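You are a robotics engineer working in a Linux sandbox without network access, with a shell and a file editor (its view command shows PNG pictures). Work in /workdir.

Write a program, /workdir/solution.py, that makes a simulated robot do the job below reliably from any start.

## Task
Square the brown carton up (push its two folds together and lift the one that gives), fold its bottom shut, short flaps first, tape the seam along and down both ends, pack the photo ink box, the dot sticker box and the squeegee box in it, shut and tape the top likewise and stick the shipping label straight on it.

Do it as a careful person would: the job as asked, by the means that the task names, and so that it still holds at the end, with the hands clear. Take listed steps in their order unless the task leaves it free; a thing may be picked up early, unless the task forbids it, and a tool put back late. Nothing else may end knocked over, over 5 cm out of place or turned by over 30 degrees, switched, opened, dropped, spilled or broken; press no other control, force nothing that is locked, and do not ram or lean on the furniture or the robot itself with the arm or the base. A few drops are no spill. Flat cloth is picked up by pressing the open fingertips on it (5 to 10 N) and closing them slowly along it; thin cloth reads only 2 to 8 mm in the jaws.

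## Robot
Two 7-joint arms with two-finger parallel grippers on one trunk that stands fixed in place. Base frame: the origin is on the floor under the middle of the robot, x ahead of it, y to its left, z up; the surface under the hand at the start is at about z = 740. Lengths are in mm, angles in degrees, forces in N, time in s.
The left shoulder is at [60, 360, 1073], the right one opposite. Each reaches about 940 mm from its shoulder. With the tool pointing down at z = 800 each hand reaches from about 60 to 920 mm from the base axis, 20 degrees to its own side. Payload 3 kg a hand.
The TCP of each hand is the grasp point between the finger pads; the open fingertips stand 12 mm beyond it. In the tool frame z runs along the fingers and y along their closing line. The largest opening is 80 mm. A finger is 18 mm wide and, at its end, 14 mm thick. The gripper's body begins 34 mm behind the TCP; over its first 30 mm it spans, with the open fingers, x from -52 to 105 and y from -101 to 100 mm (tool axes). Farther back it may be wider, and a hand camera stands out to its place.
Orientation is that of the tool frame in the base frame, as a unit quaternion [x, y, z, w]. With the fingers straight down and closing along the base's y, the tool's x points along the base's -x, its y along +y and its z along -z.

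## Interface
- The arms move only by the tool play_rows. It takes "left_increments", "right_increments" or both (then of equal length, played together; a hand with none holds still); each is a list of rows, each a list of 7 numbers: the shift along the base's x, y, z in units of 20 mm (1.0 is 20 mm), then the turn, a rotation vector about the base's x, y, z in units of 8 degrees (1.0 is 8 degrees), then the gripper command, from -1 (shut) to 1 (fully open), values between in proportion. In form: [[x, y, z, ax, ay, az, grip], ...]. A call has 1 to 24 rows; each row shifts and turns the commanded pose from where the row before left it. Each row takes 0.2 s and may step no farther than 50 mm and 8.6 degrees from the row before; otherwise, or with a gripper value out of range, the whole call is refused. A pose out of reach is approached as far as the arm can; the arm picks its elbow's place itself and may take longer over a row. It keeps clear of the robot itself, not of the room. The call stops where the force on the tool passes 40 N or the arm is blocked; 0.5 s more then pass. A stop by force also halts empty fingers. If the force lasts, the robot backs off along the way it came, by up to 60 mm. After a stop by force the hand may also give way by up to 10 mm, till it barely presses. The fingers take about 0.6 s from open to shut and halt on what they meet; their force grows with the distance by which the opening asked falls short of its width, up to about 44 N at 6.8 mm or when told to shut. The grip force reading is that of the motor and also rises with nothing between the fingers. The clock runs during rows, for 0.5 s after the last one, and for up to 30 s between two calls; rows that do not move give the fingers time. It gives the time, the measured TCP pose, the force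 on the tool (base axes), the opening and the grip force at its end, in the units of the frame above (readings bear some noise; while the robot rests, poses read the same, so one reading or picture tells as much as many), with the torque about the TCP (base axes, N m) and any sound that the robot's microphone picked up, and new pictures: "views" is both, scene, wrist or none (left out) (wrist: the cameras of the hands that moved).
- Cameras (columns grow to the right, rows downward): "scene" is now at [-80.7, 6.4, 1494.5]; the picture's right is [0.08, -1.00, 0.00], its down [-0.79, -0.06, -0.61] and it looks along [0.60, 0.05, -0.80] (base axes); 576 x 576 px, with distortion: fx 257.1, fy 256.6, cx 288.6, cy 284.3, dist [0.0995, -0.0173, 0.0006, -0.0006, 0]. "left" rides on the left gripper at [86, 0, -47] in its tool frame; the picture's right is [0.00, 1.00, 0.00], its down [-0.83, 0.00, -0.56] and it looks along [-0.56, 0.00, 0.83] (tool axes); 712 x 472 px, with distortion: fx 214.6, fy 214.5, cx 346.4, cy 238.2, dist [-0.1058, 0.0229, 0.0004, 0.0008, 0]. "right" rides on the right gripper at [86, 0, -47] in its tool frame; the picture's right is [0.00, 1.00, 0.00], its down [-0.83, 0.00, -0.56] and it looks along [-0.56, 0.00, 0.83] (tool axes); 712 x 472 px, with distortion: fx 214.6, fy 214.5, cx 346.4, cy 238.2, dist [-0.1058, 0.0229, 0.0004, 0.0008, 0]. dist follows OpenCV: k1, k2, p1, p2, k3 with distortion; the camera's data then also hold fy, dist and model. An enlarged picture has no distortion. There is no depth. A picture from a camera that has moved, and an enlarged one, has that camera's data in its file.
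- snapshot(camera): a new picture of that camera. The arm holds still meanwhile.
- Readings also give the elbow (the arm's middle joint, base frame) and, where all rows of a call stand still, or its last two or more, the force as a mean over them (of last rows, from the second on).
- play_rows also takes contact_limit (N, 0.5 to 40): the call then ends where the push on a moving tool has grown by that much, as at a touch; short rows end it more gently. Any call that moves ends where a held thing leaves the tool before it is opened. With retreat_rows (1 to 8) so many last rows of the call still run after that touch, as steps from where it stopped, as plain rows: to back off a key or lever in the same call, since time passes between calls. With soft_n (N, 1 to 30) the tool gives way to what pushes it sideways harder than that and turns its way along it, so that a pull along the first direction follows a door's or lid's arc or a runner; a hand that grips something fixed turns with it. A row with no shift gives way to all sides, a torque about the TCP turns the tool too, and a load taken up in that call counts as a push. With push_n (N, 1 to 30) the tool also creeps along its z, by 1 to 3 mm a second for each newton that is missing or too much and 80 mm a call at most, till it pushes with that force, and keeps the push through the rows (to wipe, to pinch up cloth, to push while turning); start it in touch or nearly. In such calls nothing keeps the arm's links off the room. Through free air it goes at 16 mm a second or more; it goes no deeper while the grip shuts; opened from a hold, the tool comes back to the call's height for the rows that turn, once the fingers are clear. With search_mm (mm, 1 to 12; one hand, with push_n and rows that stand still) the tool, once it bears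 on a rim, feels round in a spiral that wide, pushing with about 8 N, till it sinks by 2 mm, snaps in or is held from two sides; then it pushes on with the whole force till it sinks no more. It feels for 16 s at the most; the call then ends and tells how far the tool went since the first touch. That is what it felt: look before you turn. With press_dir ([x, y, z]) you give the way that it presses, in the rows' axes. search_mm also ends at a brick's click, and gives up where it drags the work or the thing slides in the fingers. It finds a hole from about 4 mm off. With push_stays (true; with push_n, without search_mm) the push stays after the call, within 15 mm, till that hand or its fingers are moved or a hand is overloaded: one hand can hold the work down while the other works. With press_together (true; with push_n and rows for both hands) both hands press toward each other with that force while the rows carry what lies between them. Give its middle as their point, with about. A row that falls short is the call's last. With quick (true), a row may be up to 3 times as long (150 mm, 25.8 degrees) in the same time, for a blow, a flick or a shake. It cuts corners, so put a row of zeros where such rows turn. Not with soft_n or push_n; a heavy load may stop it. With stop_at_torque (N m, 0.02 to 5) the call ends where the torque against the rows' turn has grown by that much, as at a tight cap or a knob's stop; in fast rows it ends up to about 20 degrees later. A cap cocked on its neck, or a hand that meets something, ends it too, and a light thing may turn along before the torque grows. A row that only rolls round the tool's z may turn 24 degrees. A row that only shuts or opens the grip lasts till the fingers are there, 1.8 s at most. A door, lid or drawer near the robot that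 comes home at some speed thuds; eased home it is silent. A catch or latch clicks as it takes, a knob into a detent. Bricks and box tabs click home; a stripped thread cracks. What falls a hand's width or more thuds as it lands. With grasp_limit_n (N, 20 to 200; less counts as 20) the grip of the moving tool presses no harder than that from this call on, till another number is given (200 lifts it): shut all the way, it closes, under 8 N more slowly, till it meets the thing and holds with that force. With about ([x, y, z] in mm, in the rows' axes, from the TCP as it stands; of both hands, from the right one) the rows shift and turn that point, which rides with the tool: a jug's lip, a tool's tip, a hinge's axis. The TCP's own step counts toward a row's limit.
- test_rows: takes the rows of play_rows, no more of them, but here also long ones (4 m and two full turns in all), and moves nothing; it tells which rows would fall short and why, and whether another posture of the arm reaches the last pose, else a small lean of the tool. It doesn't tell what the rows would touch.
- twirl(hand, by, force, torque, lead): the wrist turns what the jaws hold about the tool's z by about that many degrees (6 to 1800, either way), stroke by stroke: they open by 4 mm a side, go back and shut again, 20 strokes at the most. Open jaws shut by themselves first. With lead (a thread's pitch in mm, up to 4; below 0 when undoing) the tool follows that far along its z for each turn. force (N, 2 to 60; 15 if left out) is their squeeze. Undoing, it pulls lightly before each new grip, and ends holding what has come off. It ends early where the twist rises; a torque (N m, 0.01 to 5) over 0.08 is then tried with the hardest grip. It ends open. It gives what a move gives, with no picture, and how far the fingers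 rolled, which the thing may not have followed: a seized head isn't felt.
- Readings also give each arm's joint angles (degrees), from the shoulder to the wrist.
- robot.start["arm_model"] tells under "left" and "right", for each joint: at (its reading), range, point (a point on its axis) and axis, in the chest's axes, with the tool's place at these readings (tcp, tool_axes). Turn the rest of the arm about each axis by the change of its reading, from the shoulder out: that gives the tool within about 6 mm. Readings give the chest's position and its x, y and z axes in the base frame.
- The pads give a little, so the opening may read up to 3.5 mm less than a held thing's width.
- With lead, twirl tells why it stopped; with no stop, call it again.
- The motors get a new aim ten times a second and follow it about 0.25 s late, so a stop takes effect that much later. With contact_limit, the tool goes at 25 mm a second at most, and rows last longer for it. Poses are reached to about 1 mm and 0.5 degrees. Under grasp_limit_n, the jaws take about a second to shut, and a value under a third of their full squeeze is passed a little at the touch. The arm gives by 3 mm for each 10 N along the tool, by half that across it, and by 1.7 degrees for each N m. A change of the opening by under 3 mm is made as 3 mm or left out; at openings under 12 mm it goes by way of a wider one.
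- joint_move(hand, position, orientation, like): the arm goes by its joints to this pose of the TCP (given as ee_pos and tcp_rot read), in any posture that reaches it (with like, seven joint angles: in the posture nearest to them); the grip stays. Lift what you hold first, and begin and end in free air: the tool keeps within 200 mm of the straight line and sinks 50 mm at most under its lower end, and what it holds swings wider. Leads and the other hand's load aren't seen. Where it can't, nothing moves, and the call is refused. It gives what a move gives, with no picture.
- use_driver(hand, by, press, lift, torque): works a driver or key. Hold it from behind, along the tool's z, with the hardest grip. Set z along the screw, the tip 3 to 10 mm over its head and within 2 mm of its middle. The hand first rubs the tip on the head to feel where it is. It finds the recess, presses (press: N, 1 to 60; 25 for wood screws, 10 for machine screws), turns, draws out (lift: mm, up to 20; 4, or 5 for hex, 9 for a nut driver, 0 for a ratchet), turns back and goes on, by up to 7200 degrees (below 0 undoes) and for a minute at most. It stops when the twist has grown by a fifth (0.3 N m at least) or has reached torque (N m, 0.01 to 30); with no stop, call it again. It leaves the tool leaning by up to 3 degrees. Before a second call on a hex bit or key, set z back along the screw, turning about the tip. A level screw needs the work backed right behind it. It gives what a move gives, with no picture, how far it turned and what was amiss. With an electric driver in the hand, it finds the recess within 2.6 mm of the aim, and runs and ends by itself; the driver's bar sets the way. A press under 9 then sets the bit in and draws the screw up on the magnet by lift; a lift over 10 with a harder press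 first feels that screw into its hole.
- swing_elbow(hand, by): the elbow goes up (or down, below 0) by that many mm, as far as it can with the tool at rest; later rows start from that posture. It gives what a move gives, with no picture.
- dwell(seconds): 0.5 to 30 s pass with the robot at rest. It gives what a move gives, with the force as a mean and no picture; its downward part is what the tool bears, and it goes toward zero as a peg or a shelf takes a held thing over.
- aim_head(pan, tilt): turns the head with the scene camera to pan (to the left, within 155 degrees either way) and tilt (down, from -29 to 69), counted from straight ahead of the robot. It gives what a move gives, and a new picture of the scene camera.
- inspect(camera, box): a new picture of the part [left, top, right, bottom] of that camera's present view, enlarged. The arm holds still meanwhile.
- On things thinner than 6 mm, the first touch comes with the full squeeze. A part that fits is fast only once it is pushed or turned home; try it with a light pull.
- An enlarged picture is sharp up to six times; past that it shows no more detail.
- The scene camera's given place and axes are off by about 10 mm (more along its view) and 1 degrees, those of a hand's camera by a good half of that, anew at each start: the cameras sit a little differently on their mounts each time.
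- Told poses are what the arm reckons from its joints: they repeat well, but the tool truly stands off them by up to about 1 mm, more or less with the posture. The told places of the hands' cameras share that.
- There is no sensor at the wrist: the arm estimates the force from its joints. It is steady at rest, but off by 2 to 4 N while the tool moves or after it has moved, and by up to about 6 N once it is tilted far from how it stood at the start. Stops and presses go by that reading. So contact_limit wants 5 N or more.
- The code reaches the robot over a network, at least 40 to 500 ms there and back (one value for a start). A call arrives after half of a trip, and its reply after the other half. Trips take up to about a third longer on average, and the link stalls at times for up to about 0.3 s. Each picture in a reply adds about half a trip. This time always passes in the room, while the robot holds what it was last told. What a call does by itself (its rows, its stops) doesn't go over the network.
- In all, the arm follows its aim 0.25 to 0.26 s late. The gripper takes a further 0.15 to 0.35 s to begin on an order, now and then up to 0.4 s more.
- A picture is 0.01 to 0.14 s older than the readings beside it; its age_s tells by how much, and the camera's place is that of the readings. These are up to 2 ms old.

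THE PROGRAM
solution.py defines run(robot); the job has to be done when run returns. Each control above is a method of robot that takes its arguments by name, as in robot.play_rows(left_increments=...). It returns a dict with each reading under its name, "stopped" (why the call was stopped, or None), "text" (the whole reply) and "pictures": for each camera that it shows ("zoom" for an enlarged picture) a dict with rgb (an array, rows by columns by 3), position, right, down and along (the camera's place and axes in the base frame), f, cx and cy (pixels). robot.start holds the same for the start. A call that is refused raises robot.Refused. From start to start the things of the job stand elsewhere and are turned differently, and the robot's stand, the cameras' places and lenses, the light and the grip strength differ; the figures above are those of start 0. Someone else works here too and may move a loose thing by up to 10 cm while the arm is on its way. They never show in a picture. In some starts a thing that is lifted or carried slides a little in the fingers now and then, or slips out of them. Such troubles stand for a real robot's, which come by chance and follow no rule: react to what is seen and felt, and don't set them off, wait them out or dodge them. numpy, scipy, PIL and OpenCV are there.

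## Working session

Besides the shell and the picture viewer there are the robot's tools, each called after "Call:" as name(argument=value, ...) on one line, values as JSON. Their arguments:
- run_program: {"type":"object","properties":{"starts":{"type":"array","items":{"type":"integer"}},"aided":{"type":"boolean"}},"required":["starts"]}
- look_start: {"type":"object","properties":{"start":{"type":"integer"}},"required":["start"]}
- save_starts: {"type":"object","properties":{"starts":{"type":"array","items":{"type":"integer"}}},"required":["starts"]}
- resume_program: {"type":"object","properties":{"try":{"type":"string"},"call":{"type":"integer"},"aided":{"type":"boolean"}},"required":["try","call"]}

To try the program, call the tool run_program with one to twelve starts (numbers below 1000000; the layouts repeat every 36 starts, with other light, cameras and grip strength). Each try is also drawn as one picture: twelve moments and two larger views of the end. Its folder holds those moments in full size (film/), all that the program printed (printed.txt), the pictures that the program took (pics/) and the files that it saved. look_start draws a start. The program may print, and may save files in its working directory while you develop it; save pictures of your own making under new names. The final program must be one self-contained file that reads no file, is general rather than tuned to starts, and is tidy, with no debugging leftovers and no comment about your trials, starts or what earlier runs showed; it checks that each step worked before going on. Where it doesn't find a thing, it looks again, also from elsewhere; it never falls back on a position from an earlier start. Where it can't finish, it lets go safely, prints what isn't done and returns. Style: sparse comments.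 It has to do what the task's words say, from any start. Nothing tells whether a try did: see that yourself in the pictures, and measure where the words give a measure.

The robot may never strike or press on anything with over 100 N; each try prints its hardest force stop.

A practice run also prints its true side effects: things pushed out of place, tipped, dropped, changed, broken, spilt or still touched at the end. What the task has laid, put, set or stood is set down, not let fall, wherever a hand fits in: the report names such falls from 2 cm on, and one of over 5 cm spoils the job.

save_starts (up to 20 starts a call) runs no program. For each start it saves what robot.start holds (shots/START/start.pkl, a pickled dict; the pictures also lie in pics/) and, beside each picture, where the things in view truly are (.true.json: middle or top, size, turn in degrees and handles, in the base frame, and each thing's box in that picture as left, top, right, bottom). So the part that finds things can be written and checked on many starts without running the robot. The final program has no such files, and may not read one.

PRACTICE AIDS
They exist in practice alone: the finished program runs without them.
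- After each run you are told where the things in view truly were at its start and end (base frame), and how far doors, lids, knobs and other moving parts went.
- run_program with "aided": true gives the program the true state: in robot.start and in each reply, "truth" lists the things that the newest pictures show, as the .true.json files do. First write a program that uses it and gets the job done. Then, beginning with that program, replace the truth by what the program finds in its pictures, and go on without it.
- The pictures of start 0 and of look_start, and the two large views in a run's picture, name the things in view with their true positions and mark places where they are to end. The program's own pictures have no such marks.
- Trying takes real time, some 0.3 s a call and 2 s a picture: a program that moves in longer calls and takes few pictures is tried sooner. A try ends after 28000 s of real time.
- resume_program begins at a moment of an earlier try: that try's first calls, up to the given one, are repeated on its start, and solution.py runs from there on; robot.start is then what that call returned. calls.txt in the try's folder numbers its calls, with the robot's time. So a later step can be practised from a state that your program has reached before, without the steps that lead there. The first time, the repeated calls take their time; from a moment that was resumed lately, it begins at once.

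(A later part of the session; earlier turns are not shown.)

Call:
run_program(starts=[111,112,113,114,115,118,119,120,121,123,124,125], aided=true)

```text
start 111: the program ran to its end; ended at 49 s after 32 calls; force stops 0; side effects: none; picture: runs/073_start111/film.png
truly, at the start (base frame, mm): brown carton middle [618.0, -17.0, 742.0], turned -68.0 degrees; photo ink box middle [508.0, 138.0, 761.0], turned -166.0 degrees; brown carton inside top [577.0, -34.0, 818.0], turned -68.0 degrees; dot sticker box middle [474.0, 251.0, 759.0], turned -147.0 degrees; squeegee box middle [850.0, 36.0, 752.0], turned -173.0 degrees; shipping label middle [591.0, 281.0, 815.0], turned -30.0 degrees; label feeder middle [604.0, 304.0, 777.0], turned -30.0 degrees; brown carton back bottom flap middle [593.0, -189.0, 751.0], turned to 0.0 degrees (shut 90.0, open 0.0); brown carton back wall middle [675.0, -156.0, 751.0], turned to 178.0 degrees (shut 90.0, open 0.0); brown carton front bottom flap middle [536.0, -51.0, 742.0], turned to 0.0 degrees (shut 90.0, open 0.0); brown carton left bottom flap middle [528.0, -21.0, 748.0], turned to 0.0 degrees (shut 90.0, open 0.0); brown carton back top flap middle [757.0, -122.0, 751.0], turned to 0.0 degrees (shut 90.0, open 0.0); brown carton left wall middle [607.0, 11.0, 748.0], turned to 2.0 degrees (shut 90.0, open 0.0); brown carton left top flap middle [685.0, 43.0, 748.0], turned to 0.0 degrees (shut 90.0, open 0.0); brown carton front top flap middle [700.0, 17.0, 742.0], turned to 0.0 degrees (shut 90.0, open 0.0)
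truly, at the end (base frame, mm): brown carton middle [578.0, -72.0, 742.0], turned -51.0 degrees; photo ink box middle [508.0, 138.0, 761.0], turned -166.0 degrees; brown carton inside top [543.0, -100.0, 818.0], turned -51.0 degrees; dot sticker box middle [474.0, 251.0, 759.0], turned -147.0 degrees; squeegee box middle [850.0, 36.0, 752.0], turned -173.0 degrees; shipping label middle [591.0, 281.0, 815.0], turned -30.0 degrees; brown carton back wall middle [671.0, -189.0, 751.0], turned to 178.0 degrees (shut 90.0, open 0.0); brown carton left wall middle [559.0, -49.0, 748.0], turned to 2.0 degrees (shut 90.0, open 0.0); brown carton left bottom flap middle [493.0, -102.0, 748.0], turned to 0.0 degrees (shut 90.0, open 0.0); brown carton back top flap middle [741.0, -134.0, 751.0], turned to 0.0 degrees (shut 90.0, open 0.0); brown carton back bottom flap middle [602.0, -245.0, 751.0], turned to 0.0 degrees (shut 90.0, open 0.0); brown carton left top flap middle [625.0, 4.0, 748.0], turned to 0.0 degrees (shut 90.0, open 0.0); brown carton front bottom flap middle [508.0, -128.0, 742.0], turned to 0.1 degrees (shut 90.0, open 0.0); brown carton front top flap middle [647.0, -17.0, 742.0], turned to 0.1 degrees (shut 90.0, open 0.0); red tape gun middle [910.0, -233.0, 769.0], turned 50.0 degrees; label feeder middle [604.0, 304.0, 777.0], turned -30.0 degrees
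truly, parts that move: brown carton back bottom flap turns from 90 (shut) to 0 (open) degrees: 0 at the start, 0 to 0 on the way, 0 at the end; brown carton back wall turns from 90 (shut) to 0 (open) degrees: 178 at the start, 178 to 178 on the way, 178 at the end; brown carton front bottom flap turns from 90 (shut) to 0 (open) degrees: 0 at the start, 0 to 0.1 on the way, 0.1 at the end; brown carton left bottom flap turns from 90 (shut) to 0 (open) degrees: 0 at the start, 0 to 0 on the way, 0 at the end; brown carton back top flap turns from 90 (shut) to 0 (open) degrees: 0 at the start, 0 to 0 on the way, 0 at the end; brown carton left wall turns from 90 (shut) to 0 (open) degrees: 2 at the start, 2 to 2 on the way, 2 at the end; brown carton left top flap turns from 90 (shut) to 0 (open) degrees: 0 at the start, 0 to 0 on the way, 0 at the end; brown carton front top flap turns from 90 (shut) to 0 (open) degrees: 0 at the start, 0 to 0.1 on the way, 0.1 at the end
CRASH PicklingError("Can't pickle <class '<run_path>.View'>: import of module '<run_path>' failed") [('run', 1309), ('work', 1303), ('g', 1454), ('square_up', 1241), ('g', 1447), ('checkpoint', 1437)]
t 48.1 real 114

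start 112: the program ran to its end; ended at 50 s after 32 calls; force stops 0; side effects: none; picture: runs/073_start112/film.png
truly, at the start (base frame, mm): brown carton middle [587.0, -132.0, 742.0], turned -54.0 degrees; photo ink box middle [363.0, -42.0, 761.0], turned -38.0 degrees; brown carton inside top [551.0, -158.0, 819.0], turned -54.0 degrees; dot sticker box middle [506.0, 60.0, 759.0], turned 25.0 degrees; squeegee box middle [764.0, 16.0, 752.0], turned 126.0 degrees; shipping label middle [583.0, 117.0, 815.0], turned -45.0 degrees; label feeder middle [602.0, 135.0, 777.0], turned -45.0 degrees; brown carton back bottom flap middle [603.0, -306.0, 751.0], turned to 0.0 degrees (shut 90.0, open 0.0); brown carton front bottom flap middle [515.0, -184.0, 742.0], turned to -0.0 degrees (shut 90.0, open 0.0); brown carton left bottom flap middle [501.0, -158.0, 748.0], turned to 0.0 degrees (shut 90.0, open 0.0); brown carton back wall middle [675.0, -254.0, 751.0], turned to 178.0 degrees (shut 90.0, open 0.0); brown carton left wall middle [570.0, -108.0, 748.0], turned to 2.0 degrees (shut 90.0, open 0.0); brown carton left top flap middle [639.0, -58.0, 748.0], turned to 0.0 degrees (shut 90.0, open 0.0); brown carton back top flap middle [747.0, -202.0, 751.0], turned to 0.0 degrees (shut 90.0, open 0.0); brown carton front top flap middle [659.0, -80.0, 742.0], turned to -0.0 degrees (shut 90.0, open 0.0); door lever middle [644.0, 589.0, 1021.0], turned to -0.0 degrees (shut 0.0, open 40.0)
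truly, at the end (base frame, mm): brown carton middle [576.0, -210.0, 742.0], turned -51.0 degrees; photo ink box middle [363.0, -42.0, 761.0], turned -38.0 degrees; brown carton inside top [541.0, -238.0, 818.0], turned -51.0 degrees; dot sticker box middle [506.0, 60.0, 759.0], turned 25.0 degrees; squeegee box middle [764.0, 16.0, 752.0], turned 126.0 degrees; shipping label middle [583.0, 117.0, 815.0], turned -45.0 degrees; brown carton back wall middle [671.0, -326.0, 751.0], turned to 178.0 degrees (shut 90.0, open 0.0); brown carton left wall middle [557.0, -187.0, 748.0], turned to 2.0 degrees (shut 90.0, open 0.0); brown carton left top flap middle [623.0, -133.0, 748.0], turned to 0.0 degrees (shut 90.0, open 0.0); brown carton left bottom flap middle [491.0, -240.0, 748.0], turned to 0.0 degrees (shut 90.0, open 0.0); brown carton back bottom flap middle [602.0, -382.0, 751.0], turned to 0.0 degrees (shut 90.0, open 0.0); brown carton back top flap middle [739.0, -270.0, 751.0], turned to 0.0 degrees (shut 90.0, open 0.0); brown carton front top flap middle [645.0, -154.0, 742.0], turned to 0.0 degrees (shut 90.0, open 0.0); brown carton front bottom flap middle [507.0, -266.0, 742.0], turned to 0.1 degrees (shut 90.0, open 0.0); red tape gun middle [910.0, -374.0, 769.0], turned 50.0 degrees; label feeder middle [602.0, 135.0, 777.0], turned -45.0 degrees
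truly, parts that move: brown carton back bottom flap turns from 90 (shut) to 0 (open) degrees: 0 at the start, 0 to 0 on the way, 0 at the end; brown carton front bottom flap turns from 90 (shut) to 0 (open) degrees: -0 at the start, -0 to 0.1 on the way, 0.1 at the end; brown carton left bottom flap turns from 90 (shut) to 0 (open) degrees: 0 at the start, 0 to 0 on the way, 0 at the end; brown carton back wall turns from 90 (shut) to 0 (open) degrees: 178 at the start, 178 to 178 on the way, 178 at the end; brown carton left wall turns from 90 (shut) to 0 (open) degrees: 2 at the start, 2 to 2 on the way, 2 at the end; brown carton left top flap turns from 90 (shut) to 0 (open) degrees: 0 at the start, 0 to 0 on the way, 0 at the end; brown carton back top flap turns from 90 (shut) to 0 (open) degrees: 0 at the start, 0 to 0 on the way, 0 at the end; brown carton front top flap turns from 90 (shut) to 0 (open) degrees: -0 at the start, -0 to -0 on the way, 0 at the end
CRASH PicklingError("Can't pickle <class '<run_path>.View'>: import of module '<run_path>' failed") [('run', 1309), ('work', 1303), ('g', 1454), ('square_up', 1241), ('g', 1447), ('checkpoint', 1437)]
t 49.2 real 121

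start 113: the program ran to its end; ended at 47 s after 32 calls; force stops 0; side effects: none; picture: runs/073_start113/film.png
truly, at the start (base frame, mm): brown carton middle [563.0, -90.0, 742.0], turned -42.0 degrees; photo ink box middle [356.0, -49.0, 761.0], turned 55.0 degrees; brown carton inside top [533.0, -124.0, 818.0], turned -42.0 degrees; dot sticker box middle [460.0, 61.0, 759.0], turned -20.0 degrees; squeegee box middle [743.0, -20.0, 752.0], turned -47.0 degrees; shipping label middle [567.0, 115.0, 815.0], turned -36.0 degrees; label feeder middle [583.0, 136.0, 777.0], turned -36.0 degrees; brown carton back bottom flap middle [615.0, -257.0, 751.0], turned to 0.0 degrees (shut 90.0, open 0.0); brown carton back wall middle [674.0, -191.0, 751.0], turned to 178.0 degrees (shut 90.0, open 0.0); brown carton left top flap middle [598.0, -7.0, 748.0], turned to 0.0 degrees (shut 90.0, open 0.0); brown carton front bottom flap middle [504.0, -156.0, 742.0], turned to 0.0 degrees (shut 90.0, open 0.0); brown carton left bottom flap middle [484.0, -133.0, 748.0], turned to 0.0 degrees (shut 90.0, open 0.0); brown carton left wall middle [541.0, -70.0, 748.0], turned to 2.0 degrees (shut 90.0, open 0.0); brown carton front top flap middle [623.0, -25.0, 742.0], turned to 0.0 degrees (shut 90.0, open 0.0); brown carton back top flap middle [734.0, -125.0, 751.0], turned to 0.0 degrees (shut 90.0, open 0.0); door lever middle [609.0, 554.0, 1021.0], turned to -0.0 degrees (shut 0.0, open 40.0)
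truly, at the end (base frame, mm): brown carton middle [544.0, -241.0, 742.0], turned -51.0 degrees; photo ink box middle [356.0, -49.0, 761.0], turned 55.0 degrees; brown carton inside top [510.0, -269.0, 818.0], turned -51.0 degrees; dot sticker box middle [460.0, 61.0, 759.0], turned -20.0 degrees; squeegee box middle [743.0, -20.0, 752.0], turned -47.0 degrees; shipping label middle [567.0, 115.0, 815.0], turned -36.0 degrees; brown carton left wall middle [526.0, -217.0, 748.0], turned to 2.0 degrees (shut 90.0, open 0.0); brown carton back wall middle [638.0, -357.0, 751.0], turned to 178.0 degrees (shut 90.0, open 0.0); brown carton left bottom flap middle [459.0, -270.0, 748.0], turned to 0.0 degrees (shut 90.0, open 0.0); brown carton back bottom flap middle [569.0, -413.0, 751.0], turned to 0.0 degrees (shut 90.0, open 0.0); brown carton left top flap middle [592.0, -164.0, 748.0], turned to 0.0 degrees (shut 90.0, open 0.0); brown carton back top flap middle [708.0, -302.0, 751.0], turned to 0.0 degrees (shut 90.0, open 0.0); brown carton front bottom flap middle [475.0, -296.0, 742.0], turned to 0.1 degrees (shut 90.0, open 0.0); brown carton front top flap middle [614.0, -185.0, 742.0], turned to 0.1 degrees (shut 90.0, open 0.0); red tape gun middle [874.0, -410.0, 769.0], turned 50.0 degrees; label feeder middle [583.0, 136.0, 777.0], turned -36.0 degrees
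truly, parts that move: brown carton back bottom flap turns from 90 (shut) to 0 (open) degrees: 0 at the start, 0 to 0 on the way, 0 at the end; brown carton back wall turns from 90 (shut) to 0 (open) degrees: 178 at the start, 178 to 178 on the way, 178 at the end; brown carton left top flap turns from 90 (shut) to 0 (open) degrees: 0 at the start, 0 to 0 on the way, 0 at the end; brown carton front bottom flap turns from 90 (shut) to 0 (open) degrees: 0 at the start, 0 to 0.1 on the way, 0.1 at the end; brown carton left bottom flap turns from 90 (shut) to 0 (open) degrees: 0 at the start, 0 to 0 on the way, 0 at the end; brown carton left wall turns from 90 (shut) to 0 (open) degrees: 2 at the start, 2 to 2 on the way, 2 at the end; brown carton front top flap turns from 90 (shut) to 0 (open) degrees: 0 at the start, 0 to 0.1 on the way, 0.1 at the end; brown carton back top flap turns from 90 (shut) to 0 (open) degrees: 0 at the start, 0 to 0 on the way, 0 at the end
CRASH PicklingError("Can't pickle <class '<run_path>.View'>: import of module '<run_path>' failed") [('run', 1309), ('work', 1303), ('g', 1454), ('square_up', 1241), ('g', 1447), ('checkpoint', 1437)]
t 46.2 real 116

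start 114: the program ran to its end; ended at 44 s after 32 calls; force stops 0; side effects: none; picture: runs/073_start114/film.png
truly, at the start (base frame, mm): brown carton middle [604.0, -95.0, 742.0], turned -44.0 degrees; photo ink box middle [432.0, 16.0, 761.0], turned 93.0 degrees; brown carton inside top [573.0, -127.0, 819.0], turned -44.0 degrees; dot sticker box middle [552.0, 124.0, 759.0], turned 172.0 degrees; squeegee box middle [866.0, 18.0, 752.0], turned -105.0 degrees; shipping label middle [649.0, 204.0, 815.0], turned -60.0 degrees; brown carton front bottom flap middle [542.0, -159.0, 742.0], turned to -0.0 degrees (shut 90.0, open 0.0); brown carton back bottom flap middle [650.0, -263.0, 751.0], turned to 0.0 degrees (shut 90.0, open 0.0); brown carton left bottom flap middle [523.0, -135.0, 748.0], turned to 0.0 degrees (shut 90.0, open 0.0); brown carton back wall middle [712.0, -200.0, 751.0], turned to 178.0 degrees (shut 90.0, open 0.0); brown carton left wall middle [583.0, -74.0, 748.0], turned to 2.0 degrees (shut 90.0, open 0.0); label feeder middle [671.0, 217.0, 777.0], turned -60.0 degrees; brown carton left top flap middle [642.0, -13.0, 748.0], turned to 0.0 degrees (shut 90.0, open 0.0); brown carton front top flap middle [666.0, -31.0, 742.0], turned to -0.0 degrees (shut 90.0, open 0.0); brown carton back top flap middle [774.0, -136.0, 751.0], turned to 0.0 degrees (shut 90.0, open 0.0)
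truly, at the end (base frame, mm): brown carton middle [623.0, -141.0, 742.0], turned -50.0 degrees; photo ink box middle [432.0, 16.0, 761.0], turned 93.0 degrees; brown carton inside top [588.0, -169.0, 818.0], turned -50.0 degrees; dot sticker box middle [552.0, 124.0, 759.0], turned 172.0 degrees; squeegee box middle [866.0, 18.0, 752.0], turned -105.0 degrees; shipping label middle [649.0, 204.0, 815.0], turned -60.0 degrees; brown carton left wall middle [604.0, -117.0, 748.0], turned to 2.0 degrees (shut 90.0, open 0.0); brown carton back wall middle [718.0, -256.0, 751.0], turned to 178.0 degrees (shut 90.0, open 0.0); brown carton left bottom flap middle [538.0, -171.0, 748.0], turned to 0.0 degrees (shut 90.0, open 0.0); brown carton left top flap middle [669.0, -63.0, 748.0], turned to 0.0 degrees (shut 90.0, open 0.0); brown carton back bottom flap middle [650.0, -313.0, 751.0], turned to 0.0 degrees (shut 90.0, open 0.0); brown carton back top flap middle [787.0, -199.0, 751.0], turned to 0.0 degrees (shut 90.0, open 0.0); brown carton front bottom flap middle [554.0, -197.0, 742.0], turned to 0.1 degrees (shut 90.0, open 0.0); brown carton front top flap middle [691.0, -84.0, 742.0], turned to 0.1 degrees (shut 90.0, open 0.0); red tape gun middle [980.0, -304.0, 769.0], turned 50.0 degrees; label feeder middle [671.0, 217.0, 777.0], turned -60.0 degrees
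truly, parts that move: brown carton front bottom flap turns from 90 (shut) to 0 (open) degrees: -0 at the start, -0 to 0.1 on the way, 0.1 at the end; brown carton back bottom flap turns from 90 (shut) to 0 (open) degrees: 0 at the start, 0 to 0 on the way, 0 at the end; brown carton left bottom flap turns from 90 (shut) to 0 (open) degrees: 0 at the start, 0 to 0 on the way, 0 at the end; brown carton back wall turns from 90 (shut) to 0 (open) degrees: 178 at the start, 178 to 178 on the way, 178 at the end; brown carton left wall turns from 90 (shut) to 0 (open) degrees: 2 at the start, 2 to 2 on the way, 2 at the end; brown carton left top flap turns from 90 (shut) to 0 (open) degrees: 0 at the start, 0 to 0 on the way, 0 at the end; brown carton front top flap turns from 90 (shut) to 0 (open) degrees: -0 at the start, -0 to 0.1 on the way, 0.1 at the end; brown carton back top flap turns from 90 (shut) to 0 (open) degrees: 0 at the start, 0 to 0 on the way, 0 at the end
CRASH PicklingError("Can't pickle <class '<run_path>.View'>: import of module '<run_path>' failed") [('run', 1309), ('work', 1303), ('g', 1454), ('square_up', 1241), ('g', 1447), ('checkpoint', 1437)]
t 43.4 real 115

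start 115: the program ran to its end; ended at 47 s after 32 calls; force stops 0; side effects: none; picture: runs/073_start115/film.png
truly, at the start (base frame, mm): brown carton middle [483.0, -106.0, 742.0], turned -40.0 degrees; photo ink box middle [365.0, -7.0, 761.0], turned -144.0 degrees; brown carton inside top [454.0, -140.0, 818.0], turned -40.0 degrees; dot sticker box middle [433.0, 83.0, 759.0], turned -111.0 degrees; squeegee box middle [760.0, 4.0, 752.0], turned -94.0 degrees; shipping label middle [543.0, 139.0, 815.0], turned -43.0 degrees; label feeder middle [561.0, 158.0, 777.0], turned -43.0 degrees; brown carton left top flap middle [514.0, -21.0, 748.0], turned to 0.0 degrees (shut 90.0, open 0.0); brown carton back bottom flap middle [541.0, -270.0, 751.0], turned to 0.0 degrees (shut 90.0, open 0.0); brown carton back wall middle [598.0, -202.0, 751.0], turned to 178.0 degrees (shut 90.0, open 0.0); brown carton front top flap middle [540.0, -37.0, 742.0], turned to 0.0 degrees (shut 90.0, open 0.0); brown carton left wall middle [460.0, -86.0, 748.0], turned to 2.0 degrees (shut 90.0, open 0.0); brown carton back top flap middle [655.0, -134.0, 751.0], turned to 0.0 degrees (shut 90.0, open 0.0); brown carton front bottom flap middle [426.0, -174.0, 742.0], turned to 0.0 degrees (shut 90.0, open 0.0); brown carton left bottom flap middle [405.0, -151.0, 748.0], turned to 0.0 degrees (shut 90.0, open 0.0); carton leaflet middle [878.0, 145.0, 873.0], turned -46.0 degrees
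truly, at the end (base frame, mm): brown carton middle [542.0, -173.0, 742.0], turned -51.0 degrees; photo ink box middle [365.0, -7.0, 761.0], turned -144.0 degrees; brown carton inside top [508.0, -201.0, 818.0], turned -51.0 degrees; dot sticker box middle [433.0, 83.0, 759.0], turned -111.0 degrees; squeegee box middle [760.0, 4.0, 752.0], turned -94.0 degrees; shipping label middle [543.0, 139.0, 815.0], turned -43.0 degrees; brown carton left wall middle [523.0, -150.0, 748.0], turned to 2.0 degrees (shut 90.0, open 0.0); brown carton back wall middle [637.0, -290.0, 751.0], turned to 178.0 degrees (shut 90.0, open 0.0); brown carton left bottom flap middle [457.0, -203.0, 748.0], turned to 0.0 degrees (shut 90.0, open 0.0); brown carton left top flap middle [589.0, -96.0, 748.0], turned to 0.0 degrees (shut 90.0, open 0.0); brown carton back bottom flap middle [568.0, -346.0, 751.0], turned to 0.0 degrees (shut 90.0, open 0.0); brown carton back top flap middle [706.0, -234.0, 751.0], turned to 0.0 degrees (shut 90.0, open 0.0); brown carton front bottom flap middle [473.0, -229.0, 742.0], turned to 0.1 degrees (shut 90.0, open 0.0); brown carton front top flap middle [611.0, -117.0, 742.0], turned to 0.1 degrees (shut 90.0, open 0.0); red tape gun middle [874.0, -339.0, 769.0], turned 50.0 degrees; label feeder middle [561.0, 158.0, 777.0], turned -43.0 degrees
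truly, parts that move: brown carton left top flap turns from 90 (shut) to 0 (open) degrees: 0 at the start, 0 to 0 on the way, 0 at the end; brown carton back bottom flap turns from 90 (shut) to 0 (open) degrees: 0 at the start, 0 to 0 on the way, 0 at the end; brown carton back wall turns from 90 (shut) to 0 (open) degrees: 178 at the start, 178 to 178 on the way, 178 at the end; brown carton front top flap turns from 90 (shut) to 0 (open) degrees: 0 at the start, 0 to 0.1 on the way, 0.1 at the end; brown carton left wall turns from 90 (shut) to 0 (open) degrees: 2 at the start, 2 to 2 on the way, 2 at the end; brown carton back top flap turns from 90 (shut) to 0 (open) degrees: 0 at the start, 0 to 0 on the way, 0 at the end; brown carton front bottom flap turns from 90 (shut) to 0 (open) degrees: 0 at the start, 0 to 0.1 on the way, 0.1 at the end; brown carton left bottom flap turns from 90 (shut) to 0 (open) degrees: 0 at the start, 0 to 0 on the way, 0 at the end
CRASH PicklingError("Can't pickle <class '<run_path>.View'>: import of module '<run_path>' failed") [('run', 1309), ('work', 1303), ('g', 1454), ('square_up', 1241), ('g', 1447), ('checkpoint', 1437)]
t 46.3 real 110

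start 118: the program ran to its end; ended at 52 s after 32 calls; force stops 0; side effects: none; picture: runs/073_start118/film.png
truly, at the start (base frame, mm): brown carton middle [589.0, -86.0, 742.0], turned -34.0 degrees; photo ink box middle [396.0, 7.0, 761.0], turned -3.0 degrees; brown carton inside top [564.0, -123.0, 818.0], turned -34.0 degrees; dot sticker box middle [491.0, 92.0, 759.0], turned -148.0 degrees; squeegee box middle [697.0, 97.0, 752.0], turned -144.0 degrees; shipping label middle [625.0, 223.0, 815.0], turned -39.0 degrees; label feeder middle [642.0, 243.0, 777.0], turned -39.0 degrees; brown carton left bottom flap middle [517.0, -140.0, 748.0], turned to 0.0 degrees (shut 90.0, open 0.0); brown carton front bottom flap middle [540.0, -160.0, 742.0], turned to 0.0 degrees (shut 90.0, open 0.0); brown carton left top flap middle [611.0, 1.0, 748.0], turned to 0.0 degrees (shut 90.0, open 0.0); brown carton back bottom flap middle [665.0, -243.0, 751.0], turned to 0.0 degrees (shut 90.0, open 0.0); brown carton front top flap middle [638.0, -12.0, 742.0], turned to 0.0 degrees (shut 90.0, open 0.0); brown carton left wall middle [564.0, -69.0, 748.0], turned to 2.0 degrees (shut 90.0, open 0.0); brown carton back wall middle [714.0, -169.0, 751.0], turned to 178.0 degrees (shut 90.0, open 0.0); carton leaflet middle [950.0, 137.0, 873.0], turned -45.0 degrees; brown carton back top flap middle [763.0, -95.0, 751.0], turned to 0.0 degrees (shut 90.0, open 0.0)
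truly, at the end (base frame, mm): brown carton middle [591.0, -149.0, 742.0], turned -56.0 degrees; photo ink box middle [396.0, 7.0, 761.0], turned -3.0 degrees; brown carton inside top [554.0, -174.0, 818.0], turned -56.0 degrees; dot sticker box middle [491.0, 92.0, 759.0], turned -148.0 degrees; squeegee box middle [697.0, 97.0, 752.0], turned -144.0 degrees; shipping label middle [625.0, 223.0, 815.0], turned -39.0 degrees; brown carton left wall middle [574.0, -124.0, 748.0], turned to 2.0 degrees (shut 90.0, open 0.0); brown carton back wall middle [674.0, -273.0, 751.0], turned to 178.0 degrees (shut 90.0, open 0.0); brown carton left bottom flap middle [503.0, -171.0, 748.0], turned to 0.0 degrees (shut 90.0, open 0.0); brown carton back bottom flap middle [601.0, -323.0, 751.0], turned to 0.0 degrees (shut 90.0, open 0.0); brown carton left top flap middle [644.0, -77.0, 748.0], turned to 0.0 degrees (shut 90.0, open 0.0); brown carton back top flap middle [748.0, -224.0, 751.0], turned to 0.0 degrees (shut 90.0, open 0.0); brown carton front bottom flap middle [517.0, -199.0, 742.0], turned to 0.1 degrees (shut 90.0, open 0.0); brown carton front top flap middle [664.0, -99.0, 742.0], turned to 0.1 degrees (shut 90.0, open 0.0); red tape gun middle [910.0, -304.0, 769.0], turned 50.0 degrees; label feeder middle [642.0, 243.0, 777.0], turned -39.0 degrees
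truly, parts that move: brown carton left bottom flap turns from 90 (shut) to 0 (open) degrees: 0 at the start, 0 to 0 on the way, 0 at the end; brown carton front bottom flap turns from 90 (shut) to 0 (open) degrees: 0 at the start, 0 to 0.1 on the way, 0.1 at the end; brown carton left top flap turns from 90 (shut) to 0 (open) degrees: 0 at the start, 0 to 0 on the way, 0 at the end; brown carton back bottom flap turns from 90 (shut) to 0 (open) degrees: 0 at the start, 0 to 0 on the way, 0 at the end; brown carton front top flap turns from 90 (shut) to 0 (open) degrees: 0 at the start, 0 to 0.1 on the way, 0.1 at the end; brown carton left wall turns from 90 (shut) to 0 (open) degrees: 2 at the start, 2 to 2 on the way, 2 at the end; brown carton back wall turns from 90 (shut) to 0 (open) degrees: 178 at the start, 178 to 178 on the way, 178 at the end; brown carton back top flap turns from 90 (shut) to 0 (open) degrees: 0 at the start, 0 to 0 on the way, 0 at the end
CRASH PicklingError("Can't pickle <class '<run_path>.View'>: import of module '<run_path>' failed") [('run', 1309), ('work', 1303), ('g', 1454), ('square_up', 1241), ('g', 1447), ('checkpoint', 1437)]
t 50.3 real 102

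start 119: the program ran to its end; ended at 47 s after 32 calls; force stops 0; side effects: none; picture: runs/073_start119/film.png
truly, at the start (base frame, mm): brown carton middle [556.0, -262.0, 742.0], turned -35.0 degrees; photo ink box middle [376.0, -172.0, 761.0], turned 101.0 degrees; brown carton inside top [531.0, -298.0, 818.0], turned -35.0 degrees; dot sticker box middle [457.0, -87.0, 759.0], turned 86.0 degrees; squeegee box middle [833.0, -196.0, 752.0], turned 113.0 degrees; shipping label middle [545.0, 13.0, 815.0], turned -54.0 degrees; label feeder middle [566.0, 28.0, 777.0], turned -54.0 degrees; brown carton front bottom flap middle [505.0, -334.0, 742.0], turned to 0.0 degrees (shut 90.0, open 0.0); brown carton left bottom flap middle [483.0, -314.0, 748.0], turned to 0.0 degrees (shut 90.0, open 0.0); brown carton back bottom flap middle [627.0, -421.0, 751.0], turned to 0.0 degrees (shut 90.0, open 0.0); brown carton left wall middle [532.0, -245.0, 748.0], turned to 2.0 degrees (shut 90.0, open 0.0); brown carton back wall middle [679.0, -349.0, 751.0], turned to 178.0 degrees (shut 90.0, open 0.0); carton leaflet middle [910.0, 35.0, 873.0], turned -42.0 degrees; light switch rocker middle [908.0, 200.0, 1193.0], turned to 7.0 degrees (shut -7.0, open 7.0); brown carton left top flap middle [581.0, -175.0, 748.0], turned to 0.0 degrees (shut 90.0, open 0.0); brown carton front top flap middle [608.0, -189.0, 742.0], turned to 0.0 degrees (shut 90.0, open 0.0)
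truly, at the end (base frame, mm): brown carton middle [588.0, -287.0, 742.0], turned -51.0 degrees; photo ink box middle [376.0, -172.0, 761.0], turned 101.0 degrees; brown carton inside top [553.0, -315.0, 818.0], turned -51.0 degrees; dot sticker box middle [457.0, -87.0, 759.0], turned 86.0 degrees; squeegee box middle [833.0, -196.0, 752.0], turned 113.0 degrees; shipping label middle [545.0, 13.0, 815.0], turned -54.0 degrees; brown carton back wall middle [682.0, -404.0, 751.0], turned to 178.0 degrees (shut 90.0, open 0.0); brown carton left wall middle [569.0, -264.0, 748.0], turned to 2.0 degrees (shut 90.0, open 0.0); brown carton left bottom flap middle [503.0, -317.0, 748.0], turned to 0.0 degrees (shut 90.0, open 0.0); brown carton back bottom flap middle [612.0, -459.0, 751.0], turned to 0.0 degrees (shut 90.0, open 0.0); brown carton left top flap middle [635.0, -210.0, 748.0], turned to 0.0 degrees (shut 90.0, open 0.0); brown carton back top flap middle [751.0, -348.0, 751.0], turned to 0.0 degrees (shut 90.0, open 0.0); brown carton front bottom flap middle [519.0, -343.0, 742.0], turned to 0.1 degrees (shut 90.0, open 0.0); brown carton front top flap middle [657.0, -231.0, 742.0], turned to 0.1 degrees (shut 90.0, open 0.0); red tape gun middle [910.0, -445.0, 769.0], turned 50.0 degrees; label feeder middle [566.0, 28.0, 777.0], turned -54.0 degrees
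truly, parts that move: brown carton front bottom flap turns from 90 (shut) to 0 (open) degrees: 0 at the start, 0 to 0.1 on the way, 0.1 at the end; brown carton left bottom flap turns from 90 (shut) to 0 (open) degrees: 0 at the start, 0 to 0 on the way, 0 at the end; brown carton back bottom flap turns from 90 (shut) to 0 (open) degrees: 0 at the start, 0 to 0 on the way, 0 at the end; brown carton left wall turns from 90 (shut) to 0 (open) degrees: 2 at the start, 2 to 2 on the way, 2 at the end; brown carton back wall turns from 90 (shut) to 0 (open) degrees: 178 at the start, 178 to 178 on the way, 178 at the end; light switch rocker turns from -7 (shut) to 7 (open) degrees: 7 at the start, 7 to 7 on the way, 7 at the end; brown carton left top flap turns from 90 (shut) to 0 (open) degrees: 0 at the start, 0 to 0 on the way, 0 at the end; brown carton front top flap turns from 90 (shut) to 0 (open) degrees: 0 at the start, 0 to 0.1 on the way, 0.1 at the end
CRASH PicklingError("Can't pickle <class '<run_path>.View'>: import of module '<run_path>' failed") [('run', 1309), ('work', 1303), ('g', 1454), ('square_up', 1241), ('g', 1447), ('checkpoint', 1437)]
t 46.3 real 107

start 120: the program ran to its end; ended at 44 s after 29 calls; force stops 0; side effects: none; picture: runs/073_start120/film.png
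truly, at the start (base frame, mm): brown carton middle [642.0, -204.0, 742.0], turned -61.0 degrees; photo ink box middle [452.0, -116.0, 761.0], turned 68.0 degrees; brown carton inside top [603.0, -225.0, 819.0], turned -61.0 degrees; dot sticker box middle [507.0, -3.0, 759.0], turned -69.0 degrees; squeegee box middle [777.0, -19.0, 752.0], turned -43.0 degrees; shipping label middle [610.0, 59.0, 815.0], turned -53.0 degrees; label feeder middle [631.0, 74.0, 777.0], turned -53.0 degrees; brown carton back bottom flap middle [636.0, -378.0, 751.0], turned to 0.0 degrees (shut 90.0, open 0.0); brown carton front bottom flap middle [564.0, -246.0, 742.0], turned to -0.0 degrees (shut 90.0, open 0.0); brown carton left bottom flap middle [553.0, -218.0, 748.0], turned to 0.0 degrees (shut 90.0, open 0.0); brown carton back wall middle [714.0, -335.0, 751.0], turned to 178.0 degrees (shut 90.0, open 0.0); brown carton left wall middle [628.0, -177.0, 748.0], turned to 2.0 degrees (shut 90.0, open 0.0); carton leaflet middle [965.0, 49.0, 873.0], turned -47.0 degrees; brown carton left top flap middle [703.0, -137.0, 748.0], turned to 0.0 degrees (shut 90.0, open 0.0); light switch rocker middle [943.0, 236.0, 1193.0], turned to 7.0 degrees (shut -7.0, open 7.0); brown carton front top flap middle [720.0, -161.0, 742.0], turned to -0.0 degrees (shut 90.0, open 0.0)
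truly, at the end (base frame, mm): brown carton middle [621.0, -253.0, 742.0], turned -57.0 degrees; photo ink box middle [452.0, -116.0, 761.0], turned 68.0 degrees; brown carton inside top [584.0, -277.0, 818.0], turned -57.0 degrees; dot sticker box middle [507.0, -3.0, 759.0], turned -69.0 degrees; squeegee box middle [777.0, -19.0, 752.0], turned -43.0 degrees; shipping label middle [610.0, 59.0, 815.0], turned -53.0 degrees; brown carton back wall middle [703.0, -379.0, 751.0], turned to 178.0 degrees (shut 90.0, open 0.0); brown carton left wall middle [605.0, -228.0, 748.0], turned to 2.0 degrees (shut 90.0, open 0.0); brown carton left bottom flap middle [534.0, -274.0, 748.0], turned to 0.0 degrees (shut 90.0, open 0.0); brown carton back bottom flap middle [629.0, -427.0, 751.0], turned to 0.0 degrees (shut 90.0, open 0.0); brown carton left top flap middle [676.0, -181.0, 748.0], turned to 0.0 degrees (shut 90.0, open 0.0); brown carton back top flap middle [777.0, -330.0, 751.0], turned to 0.0 degrees (shut 90.0, open 0.0); brown carton front bottom flap middle [547.0, -302.0, 742.0], turned to 0.1 degrees (shut 90.0, open 0.0); brown carton front top flap middle [696.0, -205.0, 742.0], turned to 0.0 degrees (shut 90.0, open 0.0); red tape gun middle [945.0, -410.0, 769.0], turned 50.0 degrees; label feeder middle [631.0, 74.0, 777.0], turned -53.0 degrees
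truly, parts that move: brown carton back bottom flap turns from 90 (shut) to 0 (open) degrees: 0 at the start, 0 to 0 on the way, 0 at the end; brown carton front bottom flap turns from 90 (shut) to 0 (open) degrees: -0 at the start, -0 to 0.1 on the way, 0.1 at the end; brown carton left bottom flap turns from 90 (shut) to 0 (open) degrees: 0 at the start, 0 to 0 on the way, 0 at the end; brown carton back wall turns from 90 (shut) to 0 (open) degrees: 178 at the start, 178 to 178 on the way, 178 at the end; brown carton left wall turns from 90 (shut) to 0 (open) degrees: 2 at the start, 2 to 2 on the way, 2 at the end; brown carton left top flap turns from 90 (shut) to 0 (open) degrees: 0 at the start, 0 to 0 on the way, 0 at the end; light switch rocker turns from -7 (shut) to 7 (open) degrees: 7 at the start, 7 to 7 on the way, 7 at the end; brown carton front top flap turns from 90 (shut) to 0 (open) degrees: -0 at the start, -0 to -0 on the way, 0 at the end
CRASH PicklingError("Can't pickle <class '<run_path>.View'>: import of module '<run_path>' failed") [('run', 1309), ('work', 1303), ('g', 1454), ('square_up', 1241), ('g', 1447), ('checkpoint', 1437)]
t 43.7 real 110

start 121: the program ran to its end; ended at 52 s after 32 calls; force stops 0; side effects: none; picture: runs/073_start121/film.png
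truly, at the start (base frame, mm): brown carton middle [574.0, -197.0, 742.0], turned -32.0 degrees; photo ink box middle [353.0, -72.0, 761.0], turned -25.0 degrees; brown carton inside top [550.0, -235.0, 818.0], turned -32.0 degrees; dot sticker box middle [478.0, 19.0, 759.0], turned 85.0 degrees; squeegee box middle [673.0, -3.0, 752.0], turned -132.0 degrees; shipping label middle [556.0, 93.0, 815.0], turned -32.0 degrees; label feeder middle [570.0, 115.0, 777.0], turned -32.0 degrees; brown carton left bottom flap middle [503.0, -253.0, 748.0], turned to 0.0 degrees (shut 90.0, open 0.0); brown carton front bottom flap middle [527.0, -272.0, 742.0], turned to 0.0 degrees (shut 90.0, open 0.0); brown carton left top flap middle [593.0, -109.0, 748.0], turned to 0.0 degrees (shut 90.0, open 0.0); brown carton left wall middle [548.0, -181.0, 748.0], turned to 2.0 degrees (shut 90.0, open 0.0); brown carton front top flap middle [621.0, -121.0, 742.0], turned to 0.0 degrees (shut 90.0, open 0.0); brown carton back bottom flap middle [654.0, -351.0, 751.0], turned to 0.0 degrees (shut 90.0, open 0.0); brown carton back wall middle [701.0, -276.0, 751.0], turned to 178.0 degrees (shut 90.0, open 0.0); light switch rocker middle [872.0, 236.0, 1193.0], turned to 7.0 degrees (shut -7.0, open 7.0)
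truly, at the end (base frame, mm): brown carton middle [544.0, -264.0, 742.0], turned -50.0 degrees; photo ink box middle [353.0, -72.0, 761.0], turned -25.0 degrees; brown carton inside top [509.0, -292.0, 818.0], turned -50.0 degrees; dot sticker box middle [478.0, 19.0, 759.0], turned 85.0 degrees; squeegee box middle [673.0, -3.0, 752.0], turned -132.0 degrees; shipping label middle [556.0, 93.0, 815.0], turned -32.0 degrees; brown carton back wall middle [639.0, -380.0, 751.0], turned to 178.0 degrees (shut 90.0, open 0.0); brown carton left wall middle [525.0, -241.0, 748.0], turned to 2.0 degrees (shut 90.0, open 0.0); brown carton left bottom flap middle [459.0, -295.0, 748.0], turned to 0.0 degrees (shut 90.0, open 0.0); brown carton back bottom flap middle [571.0, -436.0, 751.0], turned to 0.0 degrees (shut 90.0, open 0.0); brown carton left top flap middle [590.0, -187.0, 748.0], turned to 0.0 degrees (shut 90.0, open 0.0); brown carton back top flap middle [708.0, -323.0, 751.0], turned to 0.0 degrees (shut 90.0, open 0.0); brown carton front bottom flap middle [475.0, -320.0, 742.0], turned to 0.1 degrees (shut 90.0, open 0.0); brown carton front top flap middle [612.0, -207.0, 742.0], turned to 0.1 degrees (shut 90.0, open 0.0); red tape gun middle [874.0, -410.0, 769.0], turned 50.0 degrees; label feeder middle [570.0, 115.0, 777.0], turned -32.0 degrees
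truly, parts that move: brown carton left bottom flap turns from 90 (shut) to 0 (open) degrees: 0 at the start, 0 to 0 on the way, 0 at the end; brown carton front bottom flap turns from 90 (shut) to 0 (open) degrees: 0 at the start, 0 to 0.1 on the way, 0.1 at the end; brown carton left top flap turns from 90 (shut) to 0 (open) degrees: 0 at the start, 0 to 0 on the way, 0 at the end; brown carton left wall turns from 90 (shut) to 0 (open) degrees: 2 at the start, 2 to 2 on the way, 2 at the end; brown carton front top flap turns from 90 (shut) to 0 (open) degrees: 0 at the start, 0 to 0.1 on the way, 0.1 at the end; brown carton back bottom flap turns from 90 (shut) to 0 (open) degrees: 0 at the start, 0 to 0 on the way, 0 at the end; brown carton back wall turns from 90 (shut) to 0 (open) degrees: 178 at the start, 178 to 178 on the way, 178 at the end; light switch rocker turns from -7 (shut) to 7 (open) degrees: 7 at the start, 7 to 7 on the way, 7 at the end
CRASH PicklingError("Can't pickle <class '<run_path>.View'>: import of module '<run_path>' failed") [('run', 1309), ('work', 1303), ('g', 1454), ('square_up', 1241), ('g', 1447), ('checkpoint', 1437)]
t 50.5 real 114

start 123: the program ran to its end; ended at 58 s after 32 calls; force stops 0; side effects: none; picture: runs/073_start123/film.png
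truly, at the start (base frame, mm): brown carton middle [549.0, -109.0, 742.0], turned -39.0 degrees; photo ink box middle [365.0, -23.0, 761.0], turned 148.0 degrees; brown carton inside top [520.0, -143.0, 818.0], turned -39.0 degrees; dot sticker box middle [438.0, 81.0, 759.0], turned -99.0 degrees; squeegee box middle [769.0, -6.0, 752.0], turned 4.0 degrees; shipping label middle [585.0, 189.0, 815.0], turned -45.0 degrees; label feeder middle [603.0, 207.0, 777.0], turned -45.0 degrees; brown carton left bottom flap middle [472.0, -155.0, 748.0], turned to 0.0 degrees (shut 90.0, open 0.0); brown carton front bottom flap middle [492.0, -177.0, 742.0], turned to 0.0 degrees (shut 90.0, open 0.0); brown carton back bottom flap middle [609.0, -272.0, 751.0], turned to 0.0 degrees (shut 90.0, open 0.0); brown carton left wall middle [525.0, -90.0, 748.0], turned to 2.0 degrees (shut 90.0, open 0.0); light switch rocker middle [872.0, 307.0, 1193.0], turned to 7.0 degrees (shut -7.0, open 7.0); brown carton back wall middle [665.0, -203.0, 751.0], turned to 178.0 degrees (shut 90.0, open 0.0); brown carton left top flap middle [579.0, -24.0, 748.0], turned to 0.0 degrees (shut 90.0, open 0.0); brown carton front top flap middle [605.0, -40.0, 742.0], turned to 0.0 degrees (shut 90.0, open 0.0); carton leaflet middle [932.0, 87.0, 873.0], turned -46.0 degrees
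truly, at the end (base frame, mm): brown carton middle [554.0, -186.0, 742.0], turned -57.0 degrees; photo ink box middle [365.0, -23.0, 761.0], turned 148.0 degrees; brown carton inside top [517.0, -210.0, 818.0], turned -57.0 degrees; dot sticker box middle [438.0, 81.0, 759.0], turned -99.0 degrees; squeegee box middle [769.0, -6.0, 752.0], turned 4.0 degrees; shipping label middle [585.0, 189.0, 815.0], turned -45.0 degrees; brown carton back wall middle [636.0, -311.0, 751.0], turned to 178.0 degrees (shut 90.0, open 0.0); brown carton left wall middle [538.0, -160.0, 748.0], turned to 2.0 degrees (shut 90.0, open 0.0); brown carton left bottom flap middle [466.0, -207.0, 748.0], turned to 0.0 degrees (shut 90.0, open 0.0); brown carton left top flap middle [609.0, -114.0, 748.0], turned to 0.0 degrees (shut 90.0, open 0.0); brown carton back bottom flap middle [561.0, -360.0, 751.0], turned to 0.0 degrees (shut 90.0, open 0.0); brown carton back top flap middle [710.0, -263.0, 751.0], turned to 0.0 degrees (shut 90.0, open 0.0); brown carton front bottom flap middle [480.0, -234.0, 742.0], turned to 0.1 degrees (shut 90.0, open 0.0); brown carton front top flap middle [629.0, -137.0, 742.0], turned to 0.1 degrees (shut 90.0, open 0.0); red tape gun middle [874.0, -339.0, 769.0], turned 50.0 degrees; label feeder middle [603.0, 207.0, 777.0], turned -45.0 degrees
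truly, parts that move: brown carton left bottom flap turns from 90 (shut) to 0 (open) degrees: 0 at the start, 0 to 0 on the way, 0 at the end; brown carton front bottom flap turns from 90 (shut) to 0 (open) degrees: 0 at the start, 0 to 0.1 on the way, 0.1 at the end; brown carton back bottom flap turns from 90 (shut) to 0 (open) degrees: 0 at the start, 0 to 0 on the way, 0 at the end; brown carton left wall turns from 90 (shut) to 0 (open) degrees: 2 at the start, 2 to 2 on the way, 2 at the end; light switch rocker turns from -7 (shut) to 7 (open) degrees: 7 at the start, 7 to 7 on the way, 7 at the end; brown carton back wall turns from 90 (shut) to 0 (open) degrees: 178 at the start, 178 to 178 on the way, 178 at the end; brown carton left top flap turns from 90 (shut) to 0 (open) degrees: 0 at the start, 0 to 0 on the way, 0 at the end; brown carton front top flap turns from 90 (shut) to 0 (open) degrees: 0 at the start, 0 to 0.1 on the way, 0.1 at the end
CRASH PicklingError("Can't pickle <class '<run_path>.View'>: import of module '<run_path>' failed") [('run', 1309), ('work', 1303), ('g', 1454), ('square_up', 1241), ('g', 1447), ('checkpoint', 1437)]
t 55.8 real 116

start 124: the program ran to its end; ended at 53 s after 32 calls; force stops 0; side effects: none; picture: runs/073_start124/film.png
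truly, at the start (base frame, mm): brown carton middle [550.0, -135.0, 742.0], turned -32.0 degrees; photo ink box middle [315.0, 33.0, 761.0], turned 52.0 degrees; brown carton inside top [526.0, -173.0, 818.0], turned -32.0 degrees; dot sticker box middle [417.0, 12.0, 759.0], turned 106.0 degrees; squeegee box middle [743.0, -14.0, 752.0], turned 22.0 degrees; shipping label middle [502.0, 124.0, 815.0], turned -65.0 degrees; label feeder middle [526.0, 136.0, 777.0], turned -65.0 degrees; brown carton left bottom flap middle [479.0, -191.0, 748.0], turned to 0.0 degrees (shut 90.0, open 0.0); brown carton front bottom flap middle [503.0, -211.0, 742.0], turned to 0.0 degrees (shut 90.0, open 0.0); brown carton back bottom flap middle [630.0, -290.0, 751.0], turned to 0.0 degrees (shut 90.0, open 0.0); brown carton left wall middle [525.0, -119.0, 748.0], turned to 2.0 degrees (shut 90.0, open 0.0); brown carton back wall middle [677.0, -215.0, 751.0], turned to 178.0 degrees (shut 90.0, open 0.0); brown carton left top flap middle [570.0, -47.0, 748.0], turned to 0.0 degrees (shut 90.0, open 0.0); brown carton front top flap middle [597.0, -60.0, 742.0], turned to 0.0 degrees (shut 90.0, open 0.0); brown carton back top flap middle [724.0, -140.0, 751.0], turned to 0.0 degrees (shut 90.0, open 0.0); carton leaflet middle [858.0, 117.0, 873.0], turned -43.0 degrees
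truly, at the end (base frame, mm): brown carton middle [543.0, -195.0, 742.0], turned -50.0 degrees; photo ink box middle [315.0, 33.0, 761.0], turned 52.0 degrees; brown carton inside top [509.0, -224.0, 818.0], turned -50.0 degrees; dot sticker box middle [417.0, 12.0, 759.0], turned 106.0 degrees; squeegee box middle [743.0, -14.0, 752.0], turned 22.0 degrees; shipping label middle [502.0, 124.0, 815.0], turned -65.0 degrees; brown carton left wall middle [524.0, -172.0, 748.0], turned to 2.0 degrees (shut 90.0, open 0.0); brown carton back wall middle [639.0, -311.0, 751.0], turned to 178.0 degrees (shut 90.0, open 0.0); brown carton left bottom flap middle [459.0, -226.0, 748.0], turned to 0.0 degrees (shut 90.0, open 0.0); brown carton back bottom flap middle [571.0, -367.0, 751.0], turned to 0.0 degrees (shut 90.0, open 0.0); brown carton left top flap middle [589.0, -118.0, 748.0], turned to 0.0 degrees (shut 90.0, open 0.0); brown carton back top flap middle [707.0, -254.0, 751.0], turned to 0.0 degrees (shut 90.0, open 0.0); brown carton front bottom flap middle [475.0, -252.0, 742.0], turned to 0.1 degrees (shut 90.0, open 0.0); brown carton front top flap middle [611.0, -138.0, 742.0], turned to 0.1 degrees (shut 90.0, open 0.0); red tape gun middle [874.0, -339.0, 769.0], turned 50.0 degrees; label feeder middle [526.0, 136.0, 777.0], turned -65.0 degrees
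truly, parts that move: brown carton left bottom flap turns from 90 (shut) to 0 (open) degrees: 0 at the start, 0 to 0 on the way, 0 at the end; brown carton front bottom flap turns from 90 (shut) to 0 (open) degrees: 0 at the start, 0 to 0.1 on the way, 0.1 at the end; brown carton back bottom flap turns from 90 (shut) to 0 (open) degrees: 0 at the start, 0 to 0 on the way, 0 at the end; brown carton left wall turns from 90 (shut) to 0 (open) degrees: 2 at the start, 2 to 2 on the way, 2 at the end; brown carton back wall turns from 90 (shut) to 0 (open) degrees: 178 at the start, 178 to 178 on the way, 178 at the end; brown carton left top flap turns from 90 (shut) to 0 (open) degrees: 0 at the start, 0 to 0 on the way, 0 at the end; brown carton front top flap turns from 90 (shut) to 0 (open) degrees: 0 at the start, 0 to 0.1 on the way, 0.1 at the end; brown carton back top flap turns from 90 (shut) to 0 (open) degrees: 0 at the start, 0 to 0 on the way, 0 at the end
CRASH PicklingError("Can't pickle <class '<run_path>.View'>: import of module '<run_path>' failed") [('run', 1309), ('work', 1303), ('g', 1454), ('square_up', 1241), ('g', 1447), ('checkpoint', 1437)]
t 51.5 real 120

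start 125: the program ran to its end; ended at 44 s after 32 calls; force stops 0; side effects: none; picture: runs/073_start125/film.png
truly, at the start (base frame, mm): brown carton middle [565.0, -118.0, 742.0], turned -66.0 degrees; photo ink box middle [369.0, -17.0, 761.0], turned 94.0 degrees; brown carton inside top [524.0, -136.0, 818.0], turned -66.0 degrees; dot sticker box middle [497.0, 52.0, 759.0], turned 131.0 degrees; squeegee box middle [764.0, -43.0, 752.0], turned 0.0 degrees; shipping label middle [544.0, 138.0, 815.0], turned -45.0 degrees; brown carton back bottom flap middle [544.0, -291.0, 751.0], turned to 0.0 degrees (shut 90.0, open 0.0); brown carton back wall middle [626.0, -255.0, 751.0], turned to 178.0 degrees (shut 90.0, open 0.0); label feeder middle [562.0, 156.0, 777.0], turned -45.0 degrees; brown carton front bottom flap middle [484.0, -154.0, 742.0], turned to 0.0 degrees (shut 90.0, open 0.0); brown carton back top flap middle [707.0, -219.0, 751.0], turned to 0.0 degrees (shut 90.0, open 0.0); brown carton left bottom flap middle [475.0, -125.0, 748.0], turned to 0.0 degrees (shut 90.0, open 0.0); brown carton left wall middle [553.0, -91.0, 748.0], turned to 2.0 degrees (shut 90.0, open 0.0); carton leaflet middle [884.0, 136.0, 873.0], turned -45.0 degrees; brown carton front top flap middle [646.0, -82.0, 742.0], turned to 0.0 degrees (shut 90.0, open 0.0); brown carton left top flap middle [630.0, -56.0, 748.0], turned to 0.0 degrees (shut 90.0, open 0.0)
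truly, at the end (base frame, mm): brown carton middle [542.0, -175.0, 742.0], turned -51.0 degrees; photo ink box middle [369.0, -17.0, 761.0], turned 94.0 degrees; brown carton inside top [507.0, -203.0, 818.0], turned -51.0 degrees; dot sticker box middle [497.0, 52.0, 759.0], turned 131.0 degrees; squeegee box middle [764.0, -43.0, 752.0], turned 0.0 degrees; shipping label middle [544.0, 138.0, 815.0], turned -45.0 degrees; brown carton back wall middle [636.0, -291.0, 751.0], turned to 178.0 degrees (shut 90.0, open 0.0); brown carton left wall middle [523.0, -151.0, 748.0], turned to 2.0 degrees (shut 90.0, open 0.0); brown carton left bottom flap middle [457.0, -205.0, 748.0], turned to 0.0 degrees (shut 90.0, open 0.0); brown carton left top flap middle [589.0, -98.0, 748.0], turned to 0.0 degrees (shut 90.0, open 0.0); brown carton back top flap middle [705.0, -236.0, 751.0], turned to 0.0 degrees (shut 90.0, open 0.0); brown carton back bottom flap middle [567.0, -347.0, 751.0], turned to 0.0 degrees (shut 90.0, open 0.0); brown carton front bottom flap middle [473.0, -231.0, 742.0], turned to 0.1 degrees (shut 90.0, open 0.0); brown carton front top flap middle [611.0, -119.0, 742.0], turned to 0.1 degrees (shut 90.0, open 0.0); red tape gun middle [874.0, -339.0, 769.0], turned 50.0 degrees; label feeder middle [562.0, 156.0, 777.0], turned -45.0 degrees
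truly, parts that move: brown carton back bottom flap turns from 90 (shut) to 0 (open) degrees: 0 at the start, 0 to 0 on the way, 0 at the end; brown carton back wall turns from 90 (shut) to 0 (open) degrees: 178 at the start, 178 to 178 on the way, 178 at the end; brown carton front bottom flap turns from 90 (shut) to 0 (open) degrees: 0 at the start, 0 to 0.1 on the way, 0.1 at the end; brown carton back top flap turns from 90 (shut) to 0 (open) degrees: 0 at the start, 0 to 0 on the way, 0 at the end; brown carton left bottom flap turns from 90 (shut) to 0 (open) degrees: 0 at the start, 0 to 0 on the way, 0 at the end; brown carton left wall turns from 90 (shut) to 0 (open) degrees: 2 at the start, 2 to 2 on the way, 2 at the end; brown carton front top flap turns from 90 (shut) to 0 (open) degrees: 0 at the start, 0 to 0.1 on the way, 0.1 at the end; brown carton left top flap turns from 90 (shut) to 0 (open) degrees: 0 at the start, 0 to 0 on the way, 0 at the end
CRASH PicklingError("Can't pickle <class '<run_path>.View'>: import of module '<run_path>' failed") [('run', 1309), ('work', 1303), ('g', 1454), ('square_up', 1241), ('g', 1447), ('checkpoint', 1437)]
t 43.8 real 99
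```

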